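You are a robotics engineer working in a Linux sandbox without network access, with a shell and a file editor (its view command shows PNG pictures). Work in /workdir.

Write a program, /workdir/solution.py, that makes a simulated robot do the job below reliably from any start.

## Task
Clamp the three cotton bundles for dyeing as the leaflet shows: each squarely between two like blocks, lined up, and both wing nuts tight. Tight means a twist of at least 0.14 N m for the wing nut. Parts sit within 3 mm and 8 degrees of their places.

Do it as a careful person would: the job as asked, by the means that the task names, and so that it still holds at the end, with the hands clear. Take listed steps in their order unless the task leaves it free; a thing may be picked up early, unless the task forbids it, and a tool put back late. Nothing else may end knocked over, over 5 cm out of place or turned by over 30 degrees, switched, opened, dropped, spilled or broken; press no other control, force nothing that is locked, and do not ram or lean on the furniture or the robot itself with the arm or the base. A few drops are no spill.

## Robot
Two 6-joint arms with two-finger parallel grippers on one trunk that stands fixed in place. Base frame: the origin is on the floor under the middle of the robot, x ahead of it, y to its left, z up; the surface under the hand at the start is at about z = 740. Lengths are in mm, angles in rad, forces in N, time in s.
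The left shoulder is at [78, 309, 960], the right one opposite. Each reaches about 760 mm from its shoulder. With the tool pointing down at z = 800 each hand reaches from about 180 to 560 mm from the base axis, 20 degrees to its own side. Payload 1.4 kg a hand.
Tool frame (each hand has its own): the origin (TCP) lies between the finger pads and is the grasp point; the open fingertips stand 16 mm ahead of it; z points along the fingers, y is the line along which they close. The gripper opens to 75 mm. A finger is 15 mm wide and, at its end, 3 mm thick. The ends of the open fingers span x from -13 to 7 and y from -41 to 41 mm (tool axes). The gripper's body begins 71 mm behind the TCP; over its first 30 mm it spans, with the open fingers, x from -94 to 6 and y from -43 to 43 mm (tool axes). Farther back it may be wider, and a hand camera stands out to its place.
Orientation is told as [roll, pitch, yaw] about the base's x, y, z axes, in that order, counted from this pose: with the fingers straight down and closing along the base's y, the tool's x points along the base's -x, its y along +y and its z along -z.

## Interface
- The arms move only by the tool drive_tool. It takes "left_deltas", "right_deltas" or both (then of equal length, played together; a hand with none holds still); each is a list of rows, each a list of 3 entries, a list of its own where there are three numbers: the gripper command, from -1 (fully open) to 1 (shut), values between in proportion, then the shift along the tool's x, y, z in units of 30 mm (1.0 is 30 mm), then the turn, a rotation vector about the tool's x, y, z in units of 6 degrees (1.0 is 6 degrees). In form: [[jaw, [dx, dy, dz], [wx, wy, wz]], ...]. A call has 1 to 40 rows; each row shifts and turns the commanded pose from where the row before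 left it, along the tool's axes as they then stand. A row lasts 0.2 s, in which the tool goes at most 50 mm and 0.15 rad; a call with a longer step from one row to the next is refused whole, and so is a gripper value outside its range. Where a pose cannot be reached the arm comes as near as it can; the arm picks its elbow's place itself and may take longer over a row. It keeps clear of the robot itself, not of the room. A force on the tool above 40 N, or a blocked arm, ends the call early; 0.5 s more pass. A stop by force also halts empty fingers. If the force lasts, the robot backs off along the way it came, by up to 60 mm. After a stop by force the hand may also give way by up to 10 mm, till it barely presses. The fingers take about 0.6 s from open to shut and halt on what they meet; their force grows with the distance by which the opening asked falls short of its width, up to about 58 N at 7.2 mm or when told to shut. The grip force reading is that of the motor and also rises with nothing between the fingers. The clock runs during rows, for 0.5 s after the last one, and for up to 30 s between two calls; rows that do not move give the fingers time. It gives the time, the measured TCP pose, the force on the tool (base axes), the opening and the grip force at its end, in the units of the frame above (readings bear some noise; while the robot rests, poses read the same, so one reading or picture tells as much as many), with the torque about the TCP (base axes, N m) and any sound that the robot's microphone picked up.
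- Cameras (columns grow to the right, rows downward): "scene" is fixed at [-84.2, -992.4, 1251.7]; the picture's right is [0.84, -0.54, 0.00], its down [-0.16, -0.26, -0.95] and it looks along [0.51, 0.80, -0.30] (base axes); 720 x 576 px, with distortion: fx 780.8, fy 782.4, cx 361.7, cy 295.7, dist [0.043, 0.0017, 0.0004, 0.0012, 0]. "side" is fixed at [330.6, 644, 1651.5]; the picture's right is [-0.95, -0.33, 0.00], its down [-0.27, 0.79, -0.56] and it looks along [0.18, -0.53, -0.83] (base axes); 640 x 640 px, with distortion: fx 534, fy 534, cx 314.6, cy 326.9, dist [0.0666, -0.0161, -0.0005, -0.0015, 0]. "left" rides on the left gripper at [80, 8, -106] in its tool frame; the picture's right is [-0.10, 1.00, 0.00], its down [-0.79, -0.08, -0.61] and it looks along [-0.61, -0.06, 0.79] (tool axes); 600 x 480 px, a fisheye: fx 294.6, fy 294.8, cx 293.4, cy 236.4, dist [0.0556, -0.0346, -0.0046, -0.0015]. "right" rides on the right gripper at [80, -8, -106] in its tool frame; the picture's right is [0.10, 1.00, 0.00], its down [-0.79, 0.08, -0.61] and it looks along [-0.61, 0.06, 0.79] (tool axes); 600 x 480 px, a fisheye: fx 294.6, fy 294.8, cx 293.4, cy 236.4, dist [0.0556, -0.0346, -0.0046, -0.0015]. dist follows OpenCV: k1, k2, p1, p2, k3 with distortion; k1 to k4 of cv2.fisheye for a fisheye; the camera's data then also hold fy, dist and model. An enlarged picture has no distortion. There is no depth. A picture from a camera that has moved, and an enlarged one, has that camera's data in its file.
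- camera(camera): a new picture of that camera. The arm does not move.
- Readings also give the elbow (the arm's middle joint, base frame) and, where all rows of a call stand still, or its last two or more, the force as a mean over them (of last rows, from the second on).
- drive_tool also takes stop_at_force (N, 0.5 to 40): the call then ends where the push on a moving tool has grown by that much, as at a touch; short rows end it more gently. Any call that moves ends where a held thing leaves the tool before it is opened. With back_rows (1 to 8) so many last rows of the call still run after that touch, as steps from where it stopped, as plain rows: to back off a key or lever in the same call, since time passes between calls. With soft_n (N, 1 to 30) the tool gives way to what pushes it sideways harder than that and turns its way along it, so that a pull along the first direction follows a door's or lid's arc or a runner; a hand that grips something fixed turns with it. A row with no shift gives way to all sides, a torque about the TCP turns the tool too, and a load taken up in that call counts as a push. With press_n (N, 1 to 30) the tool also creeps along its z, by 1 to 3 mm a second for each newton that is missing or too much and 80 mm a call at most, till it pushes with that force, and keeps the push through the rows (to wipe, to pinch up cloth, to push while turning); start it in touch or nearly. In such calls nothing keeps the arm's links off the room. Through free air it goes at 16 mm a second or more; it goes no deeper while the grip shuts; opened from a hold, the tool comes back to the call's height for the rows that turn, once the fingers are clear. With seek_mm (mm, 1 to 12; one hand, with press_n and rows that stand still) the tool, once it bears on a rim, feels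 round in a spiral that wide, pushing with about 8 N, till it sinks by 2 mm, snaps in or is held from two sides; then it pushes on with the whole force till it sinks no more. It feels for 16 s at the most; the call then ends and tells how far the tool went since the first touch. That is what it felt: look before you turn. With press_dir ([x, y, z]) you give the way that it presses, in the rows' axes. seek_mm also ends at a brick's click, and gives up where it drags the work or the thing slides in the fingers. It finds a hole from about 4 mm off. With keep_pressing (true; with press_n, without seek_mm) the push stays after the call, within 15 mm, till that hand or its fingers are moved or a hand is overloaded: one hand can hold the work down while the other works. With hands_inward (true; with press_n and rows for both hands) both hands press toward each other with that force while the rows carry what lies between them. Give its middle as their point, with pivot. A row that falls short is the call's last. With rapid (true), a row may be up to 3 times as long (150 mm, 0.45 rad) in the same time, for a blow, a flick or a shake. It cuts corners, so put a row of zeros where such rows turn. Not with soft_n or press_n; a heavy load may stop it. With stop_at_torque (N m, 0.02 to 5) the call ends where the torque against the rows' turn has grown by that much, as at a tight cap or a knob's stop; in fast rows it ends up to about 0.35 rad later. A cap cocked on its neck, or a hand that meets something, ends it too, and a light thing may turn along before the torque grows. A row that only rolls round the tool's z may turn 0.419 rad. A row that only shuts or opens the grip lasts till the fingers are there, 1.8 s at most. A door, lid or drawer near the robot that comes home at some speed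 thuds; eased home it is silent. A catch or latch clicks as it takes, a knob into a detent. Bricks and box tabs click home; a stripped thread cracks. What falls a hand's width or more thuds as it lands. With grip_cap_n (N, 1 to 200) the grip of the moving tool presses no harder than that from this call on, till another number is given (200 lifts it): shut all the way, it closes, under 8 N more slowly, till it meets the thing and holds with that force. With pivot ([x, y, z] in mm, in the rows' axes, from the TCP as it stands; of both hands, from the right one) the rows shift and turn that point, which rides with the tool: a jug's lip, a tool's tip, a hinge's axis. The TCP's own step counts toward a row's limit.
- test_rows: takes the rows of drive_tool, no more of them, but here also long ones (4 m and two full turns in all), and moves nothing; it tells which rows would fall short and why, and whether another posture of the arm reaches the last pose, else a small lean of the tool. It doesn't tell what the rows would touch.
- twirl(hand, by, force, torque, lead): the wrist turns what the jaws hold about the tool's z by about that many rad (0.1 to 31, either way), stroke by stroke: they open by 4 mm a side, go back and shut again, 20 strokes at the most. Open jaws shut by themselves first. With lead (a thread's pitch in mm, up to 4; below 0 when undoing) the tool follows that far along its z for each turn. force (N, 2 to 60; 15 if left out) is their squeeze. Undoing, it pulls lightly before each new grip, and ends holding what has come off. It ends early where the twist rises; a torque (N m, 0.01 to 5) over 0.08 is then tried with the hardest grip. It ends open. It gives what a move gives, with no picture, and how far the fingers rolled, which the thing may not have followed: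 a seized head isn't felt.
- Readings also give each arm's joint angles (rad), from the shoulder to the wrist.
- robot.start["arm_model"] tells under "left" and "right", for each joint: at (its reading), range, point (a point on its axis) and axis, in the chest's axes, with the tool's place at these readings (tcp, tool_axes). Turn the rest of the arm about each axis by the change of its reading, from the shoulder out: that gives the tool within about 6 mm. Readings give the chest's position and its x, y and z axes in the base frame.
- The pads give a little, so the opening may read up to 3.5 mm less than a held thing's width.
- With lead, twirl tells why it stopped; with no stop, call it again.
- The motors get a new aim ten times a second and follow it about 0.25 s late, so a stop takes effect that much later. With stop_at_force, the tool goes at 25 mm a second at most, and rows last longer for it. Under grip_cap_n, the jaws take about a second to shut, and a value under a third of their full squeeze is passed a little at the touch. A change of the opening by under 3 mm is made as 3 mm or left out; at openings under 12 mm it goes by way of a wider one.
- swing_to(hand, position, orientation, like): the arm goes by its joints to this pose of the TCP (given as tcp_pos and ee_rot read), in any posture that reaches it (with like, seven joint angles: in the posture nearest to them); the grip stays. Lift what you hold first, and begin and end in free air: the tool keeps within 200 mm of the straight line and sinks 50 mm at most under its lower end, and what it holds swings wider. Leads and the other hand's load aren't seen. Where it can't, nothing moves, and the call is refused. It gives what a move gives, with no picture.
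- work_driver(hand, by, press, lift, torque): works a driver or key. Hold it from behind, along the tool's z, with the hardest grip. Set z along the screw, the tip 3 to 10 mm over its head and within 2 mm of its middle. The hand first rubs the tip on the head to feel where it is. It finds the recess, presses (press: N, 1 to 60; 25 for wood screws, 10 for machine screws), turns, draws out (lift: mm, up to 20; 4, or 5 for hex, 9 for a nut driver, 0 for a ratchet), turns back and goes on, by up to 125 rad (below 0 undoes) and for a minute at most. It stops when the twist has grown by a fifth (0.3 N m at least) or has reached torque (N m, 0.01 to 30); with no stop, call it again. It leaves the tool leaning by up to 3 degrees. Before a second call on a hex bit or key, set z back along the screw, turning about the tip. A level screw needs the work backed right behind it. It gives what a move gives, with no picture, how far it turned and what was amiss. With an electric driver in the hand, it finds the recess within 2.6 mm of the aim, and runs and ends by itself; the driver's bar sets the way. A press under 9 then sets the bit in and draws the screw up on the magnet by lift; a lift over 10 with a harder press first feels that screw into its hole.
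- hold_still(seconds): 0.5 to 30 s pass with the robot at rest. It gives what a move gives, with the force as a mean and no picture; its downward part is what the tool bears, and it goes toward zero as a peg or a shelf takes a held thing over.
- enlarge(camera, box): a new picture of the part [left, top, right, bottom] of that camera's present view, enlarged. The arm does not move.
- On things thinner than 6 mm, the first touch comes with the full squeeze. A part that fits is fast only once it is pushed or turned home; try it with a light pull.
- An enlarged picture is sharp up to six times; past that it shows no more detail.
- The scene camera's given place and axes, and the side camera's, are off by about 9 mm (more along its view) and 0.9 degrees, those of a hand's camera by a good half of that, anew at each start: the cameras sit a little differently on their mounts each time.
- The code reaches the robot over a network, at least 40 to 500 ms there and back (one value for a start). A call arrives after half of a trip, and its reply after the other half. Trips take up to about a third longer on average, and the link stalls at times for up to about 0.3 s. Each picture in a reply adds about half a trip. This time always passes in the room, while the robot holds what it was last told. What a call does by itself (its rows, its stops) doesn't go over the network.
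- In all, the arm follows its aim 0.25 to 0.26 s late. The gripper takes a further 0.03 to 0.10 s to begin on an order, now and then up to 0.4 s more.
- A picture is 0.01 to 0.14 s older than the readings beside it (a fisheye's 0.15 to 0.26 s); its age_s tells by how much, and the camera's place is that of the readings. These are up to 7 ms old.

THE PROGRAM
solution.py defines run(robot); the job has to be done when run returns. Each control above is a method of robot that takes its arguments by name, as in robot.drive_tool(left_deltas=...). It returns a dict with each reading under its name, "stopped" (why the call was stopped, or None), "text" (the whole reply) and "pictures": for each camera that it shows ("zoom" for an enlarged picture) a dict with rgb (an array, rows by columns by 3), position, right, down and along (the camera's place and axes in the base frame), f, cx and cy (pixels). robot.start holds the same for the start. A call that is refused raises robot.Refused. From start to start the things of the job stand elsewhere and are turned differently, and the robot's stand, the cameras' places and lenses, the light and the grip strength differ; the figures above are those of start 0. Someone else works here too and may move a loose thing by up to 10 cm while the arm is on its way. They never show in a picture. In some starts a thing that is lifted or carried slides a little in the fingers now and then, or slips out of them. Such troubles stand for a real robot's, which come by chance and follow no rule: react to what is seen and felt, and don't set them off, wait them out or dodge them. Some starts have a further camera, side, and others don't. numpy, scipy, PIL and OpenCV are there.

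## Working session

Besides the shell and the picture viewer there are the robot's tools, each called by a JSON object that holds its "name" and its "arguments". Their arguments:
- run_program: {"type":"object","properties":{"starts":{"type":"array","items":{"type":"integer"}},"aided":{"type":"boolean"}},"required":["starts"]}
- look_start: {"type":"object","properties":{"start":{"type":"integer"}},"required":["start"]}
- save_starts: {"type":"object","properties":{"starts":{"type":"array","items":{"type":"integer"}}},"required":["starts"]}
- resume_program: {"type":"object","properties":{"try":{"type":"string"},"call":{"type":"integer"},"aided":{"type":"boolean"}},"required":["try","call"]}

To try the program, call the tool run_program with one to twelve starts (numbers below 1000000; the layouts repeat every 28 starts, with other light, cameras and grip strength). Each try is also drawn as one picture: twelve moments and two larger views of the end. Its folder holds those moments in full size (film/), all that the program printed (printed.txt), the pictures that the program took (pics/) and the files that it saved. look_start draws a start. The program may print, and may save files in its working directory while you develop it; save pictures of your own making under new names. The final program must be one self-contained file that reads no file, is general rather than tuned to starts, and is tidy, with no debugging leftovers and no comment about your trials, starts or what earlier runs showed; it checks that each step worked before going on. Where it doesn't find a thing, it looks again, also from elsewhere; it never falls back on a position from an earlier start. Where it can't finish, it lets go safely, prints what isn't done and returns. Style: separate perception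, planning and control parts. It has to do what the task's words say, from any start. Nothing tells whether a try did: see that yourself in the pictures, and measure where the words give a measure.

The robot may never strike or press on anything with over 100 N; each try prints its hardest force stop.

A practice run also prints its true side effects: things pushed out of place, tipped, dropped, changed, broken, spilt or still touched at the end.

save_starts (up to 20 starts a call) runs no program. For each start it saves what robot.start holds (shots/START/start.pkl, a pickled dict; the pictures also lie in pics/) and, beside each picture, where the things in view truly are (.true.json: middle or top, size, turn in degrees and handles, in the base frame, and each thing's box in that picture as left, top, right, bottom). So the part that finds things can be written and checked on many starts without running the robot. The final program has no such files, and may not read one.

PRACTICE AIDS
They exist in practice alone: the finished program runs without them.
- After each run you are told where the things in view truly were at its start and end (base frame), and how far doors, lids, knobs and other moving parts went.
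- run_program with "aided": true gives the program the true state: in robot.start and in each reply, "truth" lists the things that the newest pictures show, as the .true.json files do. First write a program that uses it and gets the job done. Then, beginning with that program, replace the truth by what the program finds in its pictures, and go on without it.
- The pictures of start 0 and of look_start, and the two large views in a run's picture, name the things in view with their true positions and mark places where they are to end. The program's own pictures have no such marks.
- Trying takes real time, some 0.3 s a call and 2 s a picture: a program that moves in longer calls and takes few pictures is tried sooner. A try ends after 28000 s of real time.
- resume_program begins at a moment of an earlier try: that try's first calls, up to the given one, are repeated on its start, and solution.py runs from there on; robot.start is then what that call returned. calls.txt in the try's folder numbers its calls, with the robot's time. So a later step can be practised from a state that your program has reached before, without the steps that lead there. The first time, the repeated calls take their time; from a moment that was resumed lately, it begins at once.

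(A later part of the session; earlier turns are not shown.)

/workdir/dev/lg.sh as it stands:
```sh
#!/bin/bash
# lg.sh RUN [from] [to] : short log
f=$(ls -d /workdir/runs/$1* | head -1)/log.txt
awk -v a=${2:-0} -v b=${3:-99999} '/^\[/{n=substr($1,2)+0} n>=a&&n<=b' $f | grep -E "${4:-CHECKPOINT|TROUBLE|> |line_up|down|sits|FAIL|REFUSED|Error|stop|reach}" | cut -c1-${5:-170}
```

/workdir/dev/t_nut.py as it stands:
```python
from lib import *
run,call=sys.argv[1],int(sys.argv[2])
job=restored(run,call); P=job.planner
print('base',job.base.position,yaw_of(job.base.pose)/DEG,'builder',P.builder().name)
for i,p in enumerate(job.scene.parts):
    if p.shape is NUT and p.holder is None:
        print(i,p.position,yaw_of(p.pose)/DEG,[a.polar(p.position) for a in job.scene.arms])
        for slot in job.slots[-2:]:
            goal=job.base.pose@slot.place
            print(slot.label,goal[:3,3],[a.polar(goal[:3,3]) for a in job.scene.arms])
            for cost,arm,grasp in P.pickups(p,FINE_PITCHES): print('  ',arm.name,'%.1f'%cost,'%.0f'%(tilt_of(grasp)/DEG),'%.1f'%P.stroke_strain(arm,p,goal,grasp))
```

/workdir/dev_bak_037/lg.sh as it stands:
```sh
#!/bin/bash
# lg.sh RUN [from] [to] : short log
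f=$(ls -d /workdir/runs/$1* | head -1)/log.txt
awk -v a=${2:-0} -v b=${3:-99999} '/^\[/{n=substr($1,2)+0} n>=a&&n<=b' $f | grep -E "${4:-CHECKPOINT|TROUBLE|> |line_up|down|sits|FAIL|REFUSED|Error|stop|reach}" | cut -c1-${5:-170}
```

{"name": "run_program", "arguments": {"starts": [40,42,43,45,46,47], "aided": true}}

```text
start 40: the program ran to its end; ended at 799 s after 484 calls; force stops 0; side effects: none; picture: runs/043_start40/film.png
truly, at the start (base frame, mm): dye clamp base middle [563.0, 129.0, 784.0], turned 87.0 degrees; round resist block middle [259.0, 314.0, 748.0], turned -4.0 degrees; round resist block middle [340.0, 320.0, 748.0], turned -132.0 degrees; folded cotton bundle middle [549.0, -119.0, 750.0], turned 25.0 degrees; square resist block middle [402.0, 387.0, 748.0], turned -92.0 degrees; square resist block middle [499.0, 467.0, 748.0], turned -94.0 degrees; folded cotton bundle middle [406.0, -173.0, 750.0], turned -115.0 degrees; triangle resist block middle [343.0, 473.0, 748.0], turned -63.0 degrees; triangle resist block middle [480.0, 328.0, 748.0], turned -100.0 degrees; folded cotton bundle middle [308.0, -356.0, 750.0], turned 87.0 degrees; clamp bar middle [321.0, 126.0, 746.0], turned 100.0 degrees; wing nut middle [393.0, -96.0, 750.0], turned -96.0 degrees; wing nut middle [278.0, -186.0, 750.0], turned -69.0 degrees
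truly, at the end (base frame, mm): dye clamp base middle [497.0, 184.0, 784.0], turned 75.0 degrees; round resist block middle [477.0, 111.0, 796.0], turned -89.0 degrees; round resist block middle [477.0, 111.0, 760.0], turned 128.0 degrees; folded cotton bundle middle [517.0, 256.0, 778.0], turned -105.0 degrees; square resist block middle [497.0, 183.0, 760.0], turned -105.0 degrees; square resist block middle [497.0, 184.0, 796.0], turned -106.0 degrees; folded cotton bundle middle [497.0, 184.0, 778.0], turned -105.0 degrees; triangle resist block middle [525.0, 260.0, 796.0], turned -45.0 degrees; triangle resist block middle [526.0, 260.0, 760.0], turned -45.0 degrees; folded cotton bundle middle [478.0, 111.0, 778.0], turned 165.0 degrees; clamp bar middle [498.0, 184.0, 810.0], turned 75.0 degrees; wing nut middle [393.0, -96.0, 750.0], turned -96.0 degrees; wing nut middle [304.0, -4.0, 750.0], turned -91.0 degrees; centre medallion middle [355.0, -765.0, 744.0], turned -90.0 degrees
Stopped: a step did not work out.
Not done: the wing nut by the round blocks is not in place; the wing nut by the triangle blocks is not in place; the wing nut by the round blocks is not tight; the wing nut by the triangle blocks is not tight.
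ro(0 0|-0) sq(-1 -0|0) tr(-0 -1|-0) bu(1 -1|0) bu(0 0|0) bu(-1 -1|0) ro(0 0|-0) sq(0 0|-1) tr(-1 -0|-0) ba(0 -1|0)
calls 484 sim 799.2 cpu 121 missing []

start 42: the program ran to its end; ended at 1353 s after 700 calls; force stops 0; side effects: none; picture: runs/043_start42/film.png
truly, at the start (base frame, mm): dye clamp base middle [484.0, 130.0, 784.0], turned -89.0 degrees; round resist block middle [378.0, 336.0, 748.0], turned -125.0 degrees; round resist block middle [561.0, 388.0, 748.0], turned -130.0 degrees; folded cotton bundle middle [385.0, -4.0, 750.0], turned -141.0 degrees; square resist block middle [354.0, 459.0, 748.0], turned -100.0 degrees; square resist block middle [462.0, 441.0, 748.0], turned 115.0 degrees; folded cotton bundle middle [484.0, -184.0, 750.0], turned 21.0 degrees; triangle resist block middle [350.0, 542.0, 748.0], turned -82.0 degrees; triangle resist block middle [459.0, 345.0, 748.0], turned -80.0 degrees; folded cotton bundle middle [478.0, -306.0, 750.0], turned -68.0 degrees; clamp bar middle [599.0, -47.0, 746.0], turned 86.0 degrees; wing nut middle [393.0, -134.0, 750.0], turned 46.0 degrees; wing nut middle [307.0, -91.0, 750.0], turned 179.0 degrees
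truly, at the end (base frame, mm): dye clamp base middle [439.0, 128.0, 784.0], turned -109.0 degrees; round resist block middle [463.0, 200.0, 760.0], turned 136.0 degrees; round resist block middle [462.0, 199.0, 796.0], turned -155.0 degrees; folded cotton bundle middle [462.0, 199.0, 778.0], turned -20.0 degrees; square resist block middle [438.0, 127.0, 796.0], turned -109.0 degrees; square resist block middle [439.0, 127.0, 760.0], turned 71.0 degrees; folded cotton bundle middle [415.0, 55.0, 778.0], turned 71.0 degrees; triangle resist block middle [406.0, 53.0, 760.0], turned 131.0 degrees; triangle resist block middle [416.0, 55.0, 796.0], turned -109.0 degrees; folded cotton bundle middle [438.0, 127.0, 778.0], turned 70.0 degrees; clamp bar middle [439.0, 128.0, 810.0], turned 71.0 degrees; wing nut middle [396.0, 5.0, 826.0], turned -145.0 degrees; wing nut middle [482.0, 251.0, 826.0], turned -26.0 degrees; centre medallion middle [405.0, -715.0, 744.0], turned -90.0 degrees; red fabric petal middle [351.0, -815.0, 746.0], turned -88.0 degrees
The three bundles are clamped and both wing nuts are tight.
ro(0 -1|0) sq(1 0|0) tr(0 0|-0) bu(1 -1|-1) bu(1 -1|-1) bu(1 1|0) ro(1 -1|0) sq(1 -1|0) tr(1 -0|0) ba(0 0|0) nu(-0 1|826) nu(0 -1|826)
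calls 700 sim 1352.7 cpu 169 missing []

start 43: the program ran to its end; ended at 1298 s after 671 calls; force stops 0; side effects: none; picture: runs/043_start43/film.png
truly, at the start (base frame, mm): dye clamp base middle [446.0, 133.0, 784.0], turned 117.0 degrees; round resist block middle [376.0, 352.0, 748.0], turned -67.0 degrees; round resist block middle [567.0, 442.0, 748.0], turned -89.0 degrees; folded cotton bundle middle [447.0, -89.0, 750.0], turned -59.0 degrees; square resist block middle [415.0, 442.0, 748.0], turned -48.0 degrees; square resist block middle [515.0, 527.0, 748.0], turned 23.0 degrees; folded cotton bundle middle [614.0, -205.0, 750.0], turned -75.0 degrees; triangle resist block middle [409.0, 531.0, 748.0], turned -59.0 degrees; triangle resist block middle [526.0, 370.0, 748.0], turned -87.0 degrees; folded cotton bundle middle [473.0, -318.0, 750.0], turned 84.0 degrees; clamp bar middle [592.0, 117.0, 746.0], turned -87.0 degrees; wing nut middle [423.0, -185.0, 750.0], turned -158.0 degrees; wing nut middle [310.0, -124.0, 750.0], turned -171.0 degrees
truly, at the end (base frame, mm): dye clamp base middle [386.0, 162.0, 784.0], turned 101.0 degrees; round resist block middle [400.0, 88.0, 796.0], turned -132.0 degrees; round resist block middle [400.0, 88.0, 760.0], turned -177.0 degrees; folded cotton bundle middle [400.0, 87.0, 778.0], turned -79.0 degrees; square resist block middle [384.0, 162.0, 796.0], turned -79.0 degrees; square resist block middle [385.0, 162.0, 760.0], turned 11.0 degrees; folded cotton bundle middle [370.0, 237.0, 778.0], turned 11.0 degrees; triangle resist block middle [378.0, 233.0, 760.0], turned -139.0 degrees; triangle resist block middle [377.0, 232.0, 796.0], turned -139.0 degrees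; folded cotton bundle middle [384.0, 162.0, 778.0], turned -79.0 degrees; clamp bar middle [385.0, 163.0, 810.0], turned -79.0 degrees; wing nut middle [360.0, 290.0, 826.0], turned -87.0 degrees; wing nut middle [411.0, 35.0, 826.0], turned -54.0 degrees; centre medallion middle [405.0, -715.0, 744.0], turned -90.0 degrees; red fabric petal middle [351.0, -815.0, 746.0], turned -88.0 degrees
The three bundles are clamped and both wing nuts are tight.
ro(1 0|0) sq(0 1|0) tr(1 1|-0) bu(-0 1|0) bu(0 2|0) bu(1 1|0) ro(1 0|0) sq(0 2|0) tr(-0 3|-0) ba(1 1|0) nu(1 -0|826) nu(1 1|826)
calls 671 sim 1297.8 cpu 170 missing []

start 45: the program ran to its end; ended at 1686 s after 787 calls; force stops 0; side effects: none; picture: runs/043_start45/film.png
truly, at the start (base frame, mm): dye clamp base middle [477.0, 258.0, 784.0], turned 129.0 degrees; round resist block middle [378.0, 462.0, 748.0], turned -80.0 degrees; round resist block middle [590.0, 552.0, 748.0], turned -119.0 degrees; folded cotton bundle middle [574.0, 12.0, 750.0], turned 7.0 degrees; square resist block middle [491.0, 569.0, 748.0], turned -90.0 degrees; square resist block middle [624.0, 613.0, 748.0], turned 81.0 degrees; folded cotton bundle middle [606.0, -117.0, 750.0], turned -83.0 degrees; triangle resist block middle [387.0, 660.0, 748.0], turned -54.0 degrees; triangle resist block middle [508.0, 457.0, 748.0], turned -74.0 degrees; folded cotton bundle middle [504.0, -215.0, 750.0], turned -67.0 degrees; clamp bar middle [664.0, 343.0, 746.0], turned -94.0 degrees; wing nut middle [400.0, 61.0, 750.0], turned -155.0 degrees; wing nut middle [343.0, -76.0, 750.0], turned -69.0 degrees
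truly, at the end (base frame, mm): dye clamp base middle [414.0, 261.0, 784.0], turned 111.0 degrees; round resist block middle [440.0, 190.0, 760.0], turned 173.0 degrees; round resist block middle [438.0, 190.0, 796.0], turned -178.0 degrees; folded cotton bundle middle [385.0, 332.0, 778.0], turned -69.0 degrees; square resist block middle [413.0, 260.0, 760.0], turned -69.0 degrees; square resist block middle [413.0, 259.0, 796.0], turned 110.0 degrees; folded cotton bundle middle [412.0, 259.0, 778.0], turned -69.0 degrees; triangle resist block middle [393.0, 329.0, 796.0], turned -129.0 degrees; triangle resist block middle [395.0, 329.0, 760.0], turned -129.0 degrees; folded cotton bundle middle [439.0, 191.0, 778.0], turned -159.0 degrees; clamp bar middle [413.0, 261.0, 810.0], turned 111.0 degrees; wing nut middle [460.0, 139.0, 826.0], turned -33.0 degrees; wing nut middle [368.0, 382.0, 826.0], turned -99.0 degrees; centre medallion middle [455.0, -615.0, 744.0], turned -90.0 degrees; red fabric petal middle [401.0, -715.0, 746.0], turned -88.0 degrees; blue fabric petal middle [506.0, -716.0, 746.0], turned -79.0 degrees
The three bundles are clamped and both wing nuts are tight.
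ro(0 1|-0) sq(-1 1|0) tr(-0 0|-0) bu(2 2|0) bu(-1 3|0) bu(1 2|0) ro(1 3|0) sq(-2 2|-1) tr(0 2|-0) ba(0 1|0) nu(-0 1|826) nu(-1 -0|826)
calls 787 sim 1685.2 cpu 197 missing []

start 46: the program ran to its end; ended at 1078 s after 385 calls; force stops 1, the hardest at 40 N; side effects: none; picture: runs/043_start46/film.png
truly, at the start (base frame, mm): dye clamp base middle [512.0, 139.0, 784.0], turned -71.0 degrees; round resist block middle [419.0, 327.0, 748.0], turned -88.0 degrees; round resist block middle [493.0, 372.0, 748.0], turned -147.0 degrees; folded cotton bundle middle [577.0, -90.0, 750.0], turned -164.0 degrees; square resist block middle [418.0, 420.0, 748.0], turned -54.0 degrees; square resist block middle [525.0, 453.0, 748.0], turned -18.0 degrees; folded cotton bundle middle [572.0, -182.0, 750.0], turned 84.0 degrees; triangle resist block middle [473.0, 573.0, 748.0], turned -51.0 degrees; triangle resist block middle [563.0, 373.0, 748.0], turned -76.0 degrees; folded cotton bundle middle [508.0, -279.0, 750.0], turned -99.0 degrees; clamp bar middle [638.0, 291.0, 746.0], turned 87.0 degrees; wing nut middle [484.0, -88.0, 750.0], turned -130.0 degrees; wing nut middle [432.0, -200.0, 750.0], turned -77.0 degrees
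truly, at the end (base frame, mm): dye clamp base middle [423.0, 173.0, 784.0], turned -106.0 degrees; round resist block middle [409.0, 338.0, 748.0], turned -49.0 degrees; round resist block middle [493.0, 372.0, 748.0], turned -147.0 degrees; folded cotton bundle middle [577.0, -90.0, 750.0], turned -164.0 degrees; square resist block middle [418.0, 420.0, 748.0], turned -54.0 degrees; square resist block middle [525.0, 453.0, 748.0], turned -18.0 degrees; folded cotton bundle middle [572.0, -182.0, 750.0], turned 84.0 degrees; triangle resist block middle [473.0, 573.0, 748.0], turned -51.0 degrees; triangle resist block middle [563.0, 373.0, 748.0], turned -76.0 degrees; folded cotton bundle middle [508.0, -279.0, 750.0], turned -99.0 degrees; clamp bar middle [638.0, 291.0, 746.0], turned 87.0 degrees; wing nut middle [484.0, -88.0, 750.0], turned -130.0 degrees; wing nut middle [432.0, -200.0, 750.0], turned -77.0 degrees; centre medallion middle [505.0, -715.0, 744.0], turned -90.0 degrees
Stopped: the base is not found.
Not done: the lower round block is not in place; the lower square block is not in place; the lower triangle block is not in place; the bundle on the round block is not in place; the bundle on the square block is not in place; the bundle on the triangle block is not in place; the upper round block is not in place; the upper square block is not in place; the upper triangle block is not in place; the bar is not in place; the wing nut by the round blocks is not in place; the wing nut by the triangle blocks is not in place; the wing nut by the round blocks is not tight; the wing nut by the triangle blocks is not tight.

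calls 385 sim 1077.8 cpu 116 missing ['base']

start 47: the program ran to its end; ended at 1332 s after 706 calls; force stops 0; side effects: none; picture: runs/043_start47/film.png
truly, at the start (base frame, mm): dye clamp base middle [456.0, 139.0, 784.0], turned 54.0 degrees; round resist block middle [375.0, 326.0, 748.0], turned -115.0 degrees; round resist block middle [537.0, 459.0, 748.0], turned -126.0 degrees; folded cotton bundle middle [539.0, -82.0, 750.0], turned -112.0 degrees; square resist block middle [348.0, 395.0, 748.0], turned -99.0 degrees; square resist block middle [582.0, 529.0, 748.0], turned -134.0 degrees; folded cotton bundle middle [546.0, -184.0, 750.0], turned -70.0 degrees; triangle resist block middle [339.0, 492.0, 748.0], turned -72.0 degrees; triangle resist block middle [526.0, 370.0, 748.0], turned -94.0 degrees; folded cotton bundle middle [508.0, -317.0, 750.0], turned -85.0 degrees; clamp bar middle [639.0, -1.0, 746.0], turned 98.0 degrees; wing nut middle [374.0, -138.0, 750.0], turned -110.0 degrees; wing nut middle [454.0, -123.0, 750.0], turned 173.0 degrees
truly, at the end (base frame, mm): dye clamp base middle [435.0, 143.0, 784.0], turned 51.0 degrees; round resist block middle [387.0, 83.0, 760.0], turned -89.0 degrees; round resist block middle [387.0, 83.0, 796.0], turned -171.0 degrees; folded cotton bundle middle [483.0, 203.0, 778.0], turned -39.0 degrees; square resist block middle [435.0, 142.0, 760.0], turned -129.0 degrees; square resist block middle [435.0, 142.0, 796.0], turned 141.0 degrees; folded cotton bundle middle [388.0, 83.0, 778.0], turned -39.0 degrees; triangle resist block middle [492.0, 201.0, 760.0], turned -69.0 degrees; triangle resist block middle [491.0, 202.0, 796.0], turned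 -69.0 degrees; folded cotton bundle middle [435.0, 142.0, 778.0], turned -39.0 degrees; clamp bar middle [435.0, 143.0, 810.0], turned 51.0 degrees; wing nut middle [353.0, 42.0, 826.0], turned -33.0 degrees; wing nut middle [517.0, 244.0, 826.0], turned 95.0 degrees; centre medallion middle [405.0, -715.0, 744.0], turned -90.0 degrees; red fabric petal middle [351.0, -815.0, 746.0], turned -88.0 degrees
The three bundles are clamped and both wing nuts are tight.
ro(-1 -0|0) sq(-1 -1|0) tr(-0 -1|0) bu(-0 -1|0) bu(-1 -1|0) bu(1 0|0) ro(-1 -0|-0) sq(-1 -1|0) tr(-0 1|0) ba(0 0|0) nu(-0 0|826) nu(0 -0|826)
calls 706 sim 1331.9 cpu 164 missing []
```

```bash
cd /workdir/dev; for r in 043_start43 043_start45; do ./lg.sh $r 0 999 "VERDICT" 200; ./lg.sh $r 0 999 "sits (bundle|upper)" 200 | awk '{print $(NF-4),$(NF-3)}' | tr '\n' ';'; echo; done; ./lg.sh 043_start40 330 999 "TROUBLE|> " | head -12; export OMP_NUM_THREADS=1; python t_nut.py 043_start40 470;  ./lg.sh 043_start46 0 80 "TROUBLE in (fill|pos)|> |CHECK|stopped|base 10" 190 | head -50
```

```text
[313 536s] VERDICT ro(1 1|0) sq(-1 1|-0) tr(1 0|-1) bu(-0 1|-1) bu(-1 1|-1) bu(2 -0|-1) ro(-0 2|0) sq(0 1|0) tr(0 1|-1)
[361 610s] VERDICT ro(1 1|0) sq(-1 1|-0) tr(1 0|-1) bu(-0 1|-1) bu(0 1|-1) bu(2 -0|-1) ro(-0 2|0) sq(0 1|0) tr(0 1|-1) ba(1 -0|0)
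[401 690s] VERDICT ro(1 2|0) sq(-1 1|-0) tr(0 1|-1) bu(-0 2|-1) bu(-0 2|-1) bu(2 -0|-1) ro(-0 2|0) sq(-1 1|0) tr(0 1|-1) ba(1 -0|0) nu(0 2|832)
[416 717s] VERDICT ro(0 -0|0) sq(-1 0|-0) tr(1 0|-0) bu(0 -0|0) bu(-0 0|0) bu(2 -0|-0) ro(0 -0|0) sq(-0 0|0) tr(0 1|-0) ba(1 -0|0) nu(0 -0|832) nu(1 0|832)
[559 1028s] VERDICT ro(-0 -1|0) sq(-1 1|0) tr(0 1|-0) bu(-0 -1|0) bu(0 2|0) bu(1 1|1) ro(-0 0|0) sq(0 1|1) tr(-0 2|1) ba(1 -0|0) nu(-0 -0|826) nu(0 0|832)
[671 1298s] VERDICT ro(1 0|0) sq(0 1|0) tr(1 1|-0) bu(-0 1|0) bu(0 2|0) bu(1 1|0) ro(1 0|0) sq(0 2|0) tr(-0 3|-0) ba(1 1|0) nu(1 -0|826) nu(1 1|826)
(-0.3 -0.1;(-0.4 -0.8;(1.1 -0.5;(0.7 0.3;(-0.5 0.7;(0.1 0.3;(0.1 0.4;
[405 809s] VERDICT ro(-1 1|0) sq(-1 0|0) tr(-1 -0|-1) bu(1 -0|0) bu(-1 2|0) bu(0 1|0) ro(0 1|0) sq(-2 1|-1) tr(-1 1|-1)
[465 922s] VERDICT ro(-1 1|0) sq(-1 0|0) tr(-1 -0|-1) bu(1 -0|0) bu(-2 1|0) bu(0 1|0) ro(0 1|0) sq(-2 1|-1) tr(-1 1|-1) ba(1 -0|0)
[490 972s] VERDICT ro(-1 1|0) sq(-1 0|0) tr(-1 -0|-1) bu(1 -0|0) bu(-1 2|0) bu(0 1|0) ro(0 1|0) sq(-2 1|-1) tr(-0 2|-1) ba(1 -0|0) nu(0 1|832)
[511 1009s] VERDICT ro(-0 0|0) sq(-1 0|-1) tr(-0 -0|-0) bu(1 -0|0) bu(-1 0|0) bu(0 1|0) ro(1 1|0) sq(-1 0|-1) tr(0 1|-0) ba(1 -0|0) nu(-0 0|832) nu(0 -0|832)
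[642 1338s] VERDICT ro(-0 -0|0) sq(-1 1|0) tr(-1 1|-0) bu(1 0|0) bu(-2 2|1) bu(1 2|0) ro(1 1|0) sq(-2 2|0) tr(-0 3|-0) ba(1 -0|0) nu(-0 -1|826) nu(-1 1|832)
[787 1685s] VERDICT ro(0 1|-0) sq(-1 1|0) tr(-0 0|-0) bu(2 2|0) bu(-1 3|0) bu(1 2|0) ro(1 3|0) sq(-2 2|-1) tr(0 2|-0) ba(0 1|0) nu(-0 1|826) nu(-1 -0|826)
(0.2 0.2;(-0.3 -1.0;(-0.3 -0.3;(-0.1 0.6;(0.3 0.9;(-0.8 -0.8;(-1.1 -0.3;(-0.5 -0.4;
[350 592s] > bring nut11  
[350 592s] > take nut11 right
[357 612s] > set_down nut11 
[364 623s] > bring nut11  
[364 623s] > take nut11 right
[370 632s] > set_down nut11 
[377 642s] > bring nut11  
[377 642s] > take nut11 right
[383 650s] > set_down nut11 
[390 661s] > bring nut11  
[390 661s] > take nut11 right
[396 670s] > set_down nut11 
base [492.42 188.02 739.48] 75.0260243361533 builder left
11 [299.78 -40.22 740.  ] 86.10129008042338 [(-0.9568636748915703, 416.22796669752637), (0.825405068059448, 353.52740746732064)]
wing nut by the round blocks [459.54  62.15 815.33] [(-0.5369613829271421, 464.9825366526168), (0.736342385717669, 539.2468862700191)]
   left 0.1 14 200.4
   left 0.6 3 236.0
   left 0.6 24 206.0
   left 1.1 8 236.0
   right 0.6 3 236.0
   right 1.1 8 236.0
wing nut by the triangle blocks [526.72 313.32 815.63] [(0.02853121557048133, 466.91299713457823), (0.9203061333475131, 770.7084355278596)]
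   left 0.1 14 202.7
   left 0.6 3 236.0
   left 0.6 24 207.7
   left 1.1 8 236.0
   right 0.6 3 236.0
   right 1.1 8 236.0
12 [388.84 -93.24 740.25] 84.30862852763562 [(-0.8743470960604081, 512.6164148767112), (0.5612905406450077, 388.44131228921543)]
wing nut by the round blocks [459.54  62.15 815.33] [(-0.5369613829271421, 464.9825366526168), (0.736342385717669, 539.2468862700191)]
   left 0.7 14 200.4
   left 0.6 24 206.0
   right 0.1 14 236.0
   right 0.6 3 236.0
   right 0.5 24 236.0
   right 1.0 8 236.0
wing nut by the triangle blocks [526.72 313.32 815.63] [(0.02853121557048133, 466.91299713457823), (0.9203061333475131, 770.7084355278596)]
   left 0.7 14 202.7
   left 0.6 24 207.7
   right 0.1 14 236.0
   right 0.6 3 236.0
   right 0.5 24 236.0
   right 1.0 8 236.0
[0 0s] > survey
[2 0s]   adopt #13 base 10 FAIL sup 0.78 shown 0.59 d 546 (-9.9 1.2 -5.1|-2.7 0.3 0.2) 
[9 17s]   adopt #33 base 10 OK sup 0.88 shown 0.97 d 367 (0.8 1.7 -4.1|-0.2 2.0 1.5) err [ -5.6 -28.2  -0. ] -13.2
[11 24s]   measure #34 base 10 FAIL sup 0.40 shown 1.00 d 284 (2.9 8.7 5.4|-1.6 0.7 0.0) 
[11 24s]   adopt #46 base 10 OK sup 0.88 shown 0.98 d 284 (-1.8 0.4 0.2|-0.9 0.9 0.4) err [22.5 -3.6 -0. ] -10.1
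[13 33s]   measure #49 base 10 FAIL sup 0.20 shown 0.81 d 408 (-1.6 -5.4 2.4|-0.4 0.2 -0.1) 
[17 44s]   measure #66 base 10 OK sup 0.89 shown 0.89 d 410 (-0.6 -16.7 3.5|3.4 -0.4 2.7) err [15.3 -0.7  0.2] -4.8
[19 49s] CHECKPOINT slide_base 
[21 57s]   measure #73 base 10 OK sup 0.93 shown 0.64 d 238 (2.8 31.1 5.1|-2.2 1.9 -2.1) err [30.1 -0.5  0.4] -4.2
[23 62s]   measure #79 base 10 OK sup 0.92 shown 0.67 d 228 (3.9 3.1 3.6|-0.5 -0.5 -0.0) err [31.3 -4.9  0.1] -5.9
[24 67s] drive_tool left 6  [508.8, 19.0, 799.5] F [-3.2, 2.0, -2.2] T [0.01, 0.07, -0.02] w 40.0 0.0 stopped in row 3 (left hand): the force on the tool passed its limit at 40 N (the readin
[24 67s] TROUBLE in slide_base stopped in row 3 (left hand): the force on the tool passed its limit at 40 N (the readings are from after the stop); the commanded pose is now the measured one
[24 67s] > recover
[24 67s] CHECKPOINT slide_base 
[26 71s]   measure #87 base 10 OK sup 0.90 shown 0.44 d 221 (-4.2 5.7 0.8|1.6 0.6 0.2) err [30.8 -1.  -0.3] -5.4
[32 85s]   measure #93 base 10 OK sup 0.88 shown 0.44 d 228 (3.5 -5.1 -2.1|1.0 -0.6 6.9) err [ 34.1 -17.1  -0.4] -5.0
[32 85s] CHECKPOINT fill lower round block
[32 85s] > take round0 left
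[34 92s]   measure #97 base 10 FAIL sup 0.31 shown 0.85 d 285 (7.3 -16.4 -5.8|-3.6 1.0 1.5) 
[40 105s] > insert round0 lower round block
[43 109s] TROUBLE in fill the base is not where it was
[43 109s] > recover
[43 109s] > set_down round0 
[66 167s]   adopt #160 base 10 FAIL sup 0.42 shown 0.66 d 344 (7.1 9.7 -4.8|1.9 0.5 -6.1) 
```

```bash
cd /workdir/dev; wc -l p*.py; cat p0_geometry.py p1_shapes.py
```

```text
   116 p0_geometry.py
   191 p1_shapes.py
   310 p2_vision.py
   246 p3_arm.py
   227 p4_scene.py
   373 p5_plan.py
   135 p6_control.py
   518 p7_job.py
     6 pics.py
  2122 total
"""Clamp three cotton bundles between like resist blocks, as the dye clamp's leaflet shows.

The file has five parts: geometry, shapes of the parts, perception, planning and control,
and the job itself.  Lengths are in mm, angles in rad; a pose is a 4 x 4 matrix.
"""
import contextlib
import functools
import itertools
import math
from dataclasses import dataclass, field

import cv2
import numpy as np
from scipy.ndimage import gaussian_filter1d
from scipy.spatial import ConvexHull
from scipy.spatial.transform import Rotation

# ======================================================================================
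# Geometry
# ======================================================================================

TABLE_Z = 740.0
DEG = math.pi / 180
FINGERS_DOWN = np.diag([-1.0, 1.0, -1.0])


def rotation(vector):
    return cv2.Rodrigues(np.asarray(vector, float))[0]


def rotation_vector(matrix):
    return Rotation.from_matrix(matrix).as_rotvec()


def pose(rot=None, position=(0, 0, 0)):
    out = np.eye(4)
    if rot is not None:
        out[:3, :3] = rot
    out[:3, 3] = position
    return out


def shift(x=0.0, y=0.0, z=0.0):
    return pose(None, (x, y, z))


def turn(x=0.0, y=0.0, z=0.0):
    return pose(rotation((x, y, z)))


def level_pose(x, y, z, yaw):
    return pose(rotation((0, 0, yaw)), (x, y, z))


def tool_pose(position, yaw, pitch=0.0):
    """The tool heading along yaw, its fingers raised forward from straight down by pitch."""
    return pose(rotation((0, 0, yaw)) @ rotation((0, -pitch, 0)) @ FINGERS_DOWN, position)


def inverse(t):
    return pose(t[:3, :3].T, -t[:3, :3].T @ t[:3, 3])


def apply(t, points):
    return np.asarray(points, float) @ t[:3, :3].T + t[:3, 3]


def twist_pose(twist):
    return pose(rotation(twist[3:]), twist[:3])


def twist_between(a, b):
    """The shift and turn, in a's axes, that lead from pose a to pose b."""
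    step = inverse(a) @ b
    return np.r_[step[:3, 3], rotation_vector(step[:3, :3])]


def adjoint(t):
    """The matrix that takes a twist in the axes of pose t to the axes in which t is given."""
    out = np.zeros((6, 6))
    out[:3, :3] = out[3:, 3:] = t[:3, :3]
    out[:3, 3:] = np.cross(t[:3, 3], t[:3, :3].T).T
    return out


def blend(a, b, share):
    return a @ twist_pose(twist_between(a, b) * share)


def yaw_of(t):
    return math.atan2(t[1, 0], t[0, 0])


def tilt_of(t):
    return math.acos(min(1.0, abs(t[2, 2])))


def wrap(angle, period=2 * math.pi):
    return (angle + period / 2) % period - period / 2


def heading(yaw):
    return np.array([math.cos(yaw), math.sin(yaw), 0.0])


def length(vector):
    return float(np.linalg.norm(vector))


def nearest(points, others):
    return float(np.linalg.norm(points[:, None] - others, axis=2).min())


def unit(vectors):
    return vectors / (np.linalg.norm(vectors, axis=-1, keepdims=True) + 1e-12)



# ======================================================================================
# Shapes
# ======================================================================================

class Solid:
    """A convex body with sample points along its edges; a bevel takes so much off the sharp ones."""

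    def __init__(self, vertices, spacing=2.5, bevel=0.0):
        self.vertices = np.asarray(vertices, float)
        hull = ConvexHull(self.vertices)
        self.planes = np.unique(hull.equations.round(5), axis=0)
        points, tangents, normals = [], [], []
        for face, (corners, neighbours) in enumerate(zip(hull.simplices, hull.neighbors)):
            for k, other in enumerate(neighbours):
                pair = hull.equations[[face, other], :3]
                if other < face or pair[0] @ pair[1] > 0.99999:
                    continue
                a, b = self.vertices[np.delete(corners, k)]
                count = max(1, round(length(b - a) / spacing))
                points += [a + (b - a) * (i + 0.5) / count for i in range(count)]
                tangents += [unit(b - a)] * count
                normals += [pair] * count
        self.points, self.tangents, self.normals = map(np.array, (points, tangents, normals))
        self.sharp = (self.normals[:, 0] * self.normals[:, 1]).sum(1) < 0.75
        self.points -= bevel * unit(self.normals.sum(1)) * self.sharp[:, None]

    def keep_edges(self, kept):
        self.points, self.tangents, self.normals, self.sharp = (
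            rows[kept] for rows in (self.points, self.tangents, self.normals, self.sharp))

    def distance(self, points):
        """About how far the points lie outside; negative inside."""
        return (points @ self.planes[:, :3].T + self.planes[:, 3]).max(-1)

    def hides(self, eye, points, margin):
        """Which of the lines of sight from the eye to the points pass through the body."""
        at_eye = self.planes[:, :3] @ eye + self.planes[:, 3] - margin
        slope = (points - eye) @ self.planes[:, :3].T
        cross = -at_eye / np.where(np.abs(slope) < 1e-9, 1e-9, slope)
        enter = np.where(slope < 0, cross, 0).max(1)
        leave = np.where(slope >= 0, cross, 1).min(1)
        return enter < np.minimum(leave, 1)


def polygon(corners, radius, centre=(0, 0), phase=0.0):
    angles = phase + np.arange(corners) * 2 * math.pi / corners
    return np.c_[np.cos(angles), np.sin(angles)] * radius + centre


def circle(radius, centre=(0, 0), corners=32):
    return polygon(corners, radius * (1 + 4 / corners ** 2), centre)


def rectangle(x, y, centre=(0, 0)):
    return np.array([(x, y), (-x, y), (-x, -y), (x, -y)]) / 2 + centre


def triangle(side, centre=(0, 0)):
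    return polygon(3, side / math.sqrt(3), centre, math.pi / 2)


def loft(lower, bottom, upper, top, spacing=2.5, bevel=0.0):
    return Solid([(*corner, bottom) for corner in lower] + [(*corner, top) for corner in upper], spacing, bevel)


def prism(outline, bottom, top, spacing=2.5, bevel=0.0):
    return loft(outline, bottom, outline, top, spacing, bevel)


def rim(outline, z, spacing=2.5):
    """Rows of point and tangent along the rim of a recess in an upper face."""
    solid = prism(outline, z - 5, z, spacing)
    return np.c_[solid.points, solid.tangents][solid.points[:, 2] > z - 1e-6]


@dataclass(eq=False)
class Shape:
    """A kind of thing.  A part's origin is the middle of its underside."""
    name: str
    solids: list
    symmetry: float = 2 * math.pi        # the least turn about z that leaves it alike
    rims: list = field(default_factory=list)
    rods: list = field(default_factory=list)        # upright steel: x, y, bottom, top, radius
    coloured: int = 1                    # so many of the solids have the thing's own colour
    outline_only: bool = False           # the edges between its own faces cannot be made out

    def __post_init__(self):
        self.bodies = self.solids + [prism(circle(r, (x, y), 8), bottom, top) for x, y, bottom, top, r in self.rods]
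        self.corners = np.vstack([body.vertices for body in self.bodies])
        self.points = np.vstack([body.points for body in self.bodies])
        self.height = float(self.corners[:, 2].max())
        self.radius = float(np.linalg.norm(self.corners[:, :2], axis=1).max())

    def edges(self, eye):
        """Rows for the edges seen from the eye: point, tangent, way out of the outline, rod's radius."""
        rows = [np.c_[points, np.zeros((len(points), 4))] for points in self.rims]
        for index, solid in enumerate(self.solids):
            facing = np.einsum('nk,nfk->nf', unit(eye - solid.points), solid.normals)
            outline = (facing > 0).sum(1) == 1
            outward = solid.normals.sum(1) * outline[:, None] * (index < self.coloured)
            seen = outline | (solid.sharp & (facing.min(1) > 0.08) & (not self.outline_only))
            rows.append(np.c_[solid.points, solid.tangents, outward, np.zeros(len(seen))][seen])
        rows = np.vstack(rows)
        if len(self.bodies) > 1:
            rows = rows[~self.hides(eye, rows[:, :3])]
        rods = [(x, y, z, 0, 0, 1, 0, 0, 0, r) for x, y, bottom, top, r in self.rods
                for z in np.arange(bottom + 5, top - 3, 2.0)]
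        return np.vstack([rows, np.reshape(rods, (-1, 10))])

    def likenesses(self):
        """Turns about z that leave the shape alike; eighteen for a round one."""
        step = max(self.symmetry, math.pi / 9)
        return [turn(z=k * step) for k in range(round(2 * math.pi / step))]

    def turned_like(self, place, wanted):
        """The shape at this place, under the pose that is turned most nearly like the wanted one."""
        angle = yaw_of(inverse(place) @ wanted)
        return place @ turn(z=angle - wrap(angle, self.symmetry))

    def hides(self, eye, points, margin=-0.2):
        return np.any([body.hides(eye, points, margin) for body in self.bodies], axis=0)

    def distance(self, points):
        return np.min([body.distance(points) for body in self.bodies], axis=0)


BOARD_TOP, POCKET_FLOOR, STUD_TOP = 16.0, 12.0, 87.5
STUDS = (-130.0, 130.0)
POCKETS = {'round': (-76.0, 0.0), 'square': (0.0, 0.0), 'triangle': (76.0, -4.0)}
WING = [(4.8, 1.15), (12.55, 4.8), (18.0, 11.6), (18.0, 14.6), (14.95, 19.35), (10.05, 18.6), (4.8, 7.85)]
BAR_TOP, HUB_TOP, THREAD_PITCH = 76.0, 10.0, 1.0


def stud_end(x):
    """What stands out of the bar."""
    shank = prism(circle(2.85, (x, 0), 20), BAR_TOP, STUD_TOP - 1.8, 1.2)
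    shank.keep_edges(np.abs(shank.tangents[:, 2]) > 0.5)
    tip = loft(circle(2.85, (x, 0), 20), STUD_TOP - 1.8, circle(1.95, (x, 0), 20), STUD_TOP)
    tip.keep_edges(tip.points[:, 2] > STUD_TOP - 1.5)
    return [shank, tip]


BASE = Shape(
    'base',
    [prism(rectangle(300, 72), 1, BOARD_TOP, 4)] + stud_end(STUDS[0]) + stud_end(STUDS[1]),
    rims=[rim(circle(19.6, POCKETS['round']), BOARD_TOP),
          rim(rectangle(34.4, 34.4, POCKETS['square']), BOARD_TOP, 3),
          rim(triangle(45.6, POCKETS['triangle']), BOARD_TOP, 3)],
    rods=[(x, 0, BOARD_TOP, BAR_TOP, 2.9) for x in STUDS])
BLOCKS = [Shape('round', [prism(circle(18.85, corners=48), 0, 16, bevel=0.3)], DEG),
          Shape('square', [prism(rectangle(33.6, 33.6), 0, 16, bevel=0.4)], math.pi / 2),
          Shape('triangle', [prism(triangle(43.3), 0, 16, bevel=0.5)], 2 * math.pi / 3)]
BUNDLE = Shape('bundle', [prism(rectangle(52, 52), 0, 20, bevel=0.5)], math.pi / 2, outline_only=True)
BAR = Shape('bar', [prism(rectangle(300, 40), 0, 12, 3, bevel=0.45)], math.pi,
            [rim(circle(3.7, (x, 0), 20), 12) for x in STUDS])
NUT = Shape(
    'nut',
    [loft(circle(9.5), 1.4, circle(8.85), 2.05, 1.8), loft(circle(6.4, corners=24), 2.1, circle(5.88, corners=24), HUB_TOP, 1.6)]
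    + [Solid([(side * x, y, z) for x, z in WING for y in (-1.55, 1.55)], 1.6) for side in (-1, 1)],
    math.pi, [rim(circle(3.32), HUB_TOP)], coloured=0)

# Cuts through a finger in the tool's frame: z, back x, front x, thickness.
FINGER = [(16.0, -6.5, 6.5, 2.5), (-12.8, -31.8, 7.8, 6.3), (-51.0, -65.0, 9.0, 21.3)]
FINGER_ROOT = [(-12.8, -38.0, 7.8, 6.3), (-42.0, -96.0, 9.0, 20.0), (-70.0, -96.0, 9.0, 26.0)]
WIDEST_OPENING = 75
PALM = Shape('palm', [prism(rectangle(107, 130, (-42.5, 0)), -102, -58, 12)])
WRIST_AND_CAMERA = [prism(rectangle(90, 80, (-44, 0)), -200, -102, 20), prism(rectangle(30, 46, (86, 0)), -127, -94, 10)]


def finger_solids(opening, cuts, spacing):
    return [Solid([(x, side * (opening / 2 + y), z) for z, back, front, thickness in pair
                   for x in (back, front) for y in (0, thickness)], spacing)
            for side in (-1, 1) for pair in zip(cuts, cuts[1:])]


@functools.lru_cache(maxsize=None)
def finger_shape(opening):
    """Both fingers as the hand's camera sees them, in the tool's frame."""
    solids = finger_solids(opening, FINGER, 2.5)
    for solid in solids:
        solid.keep_edges(np.abs(solid.points[:, 2] - FINGER[1][0]) > 0.1)
    return Shape('finger', solids, coloured=len(solids), outline_only=True)


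@functools.lru_cache(maxsize=None)
def gripper_shape(opening):
    """The room that the whole hand takes, in the tool's frame."""
    fingers = finger_solids(opening, FINGER[:2], 7) + finger_solids(opening, FINGER_ROOT, 14)
    return Shape('gripper', fingers + PALM.solids + WRIST_AND_CAMERA)
```

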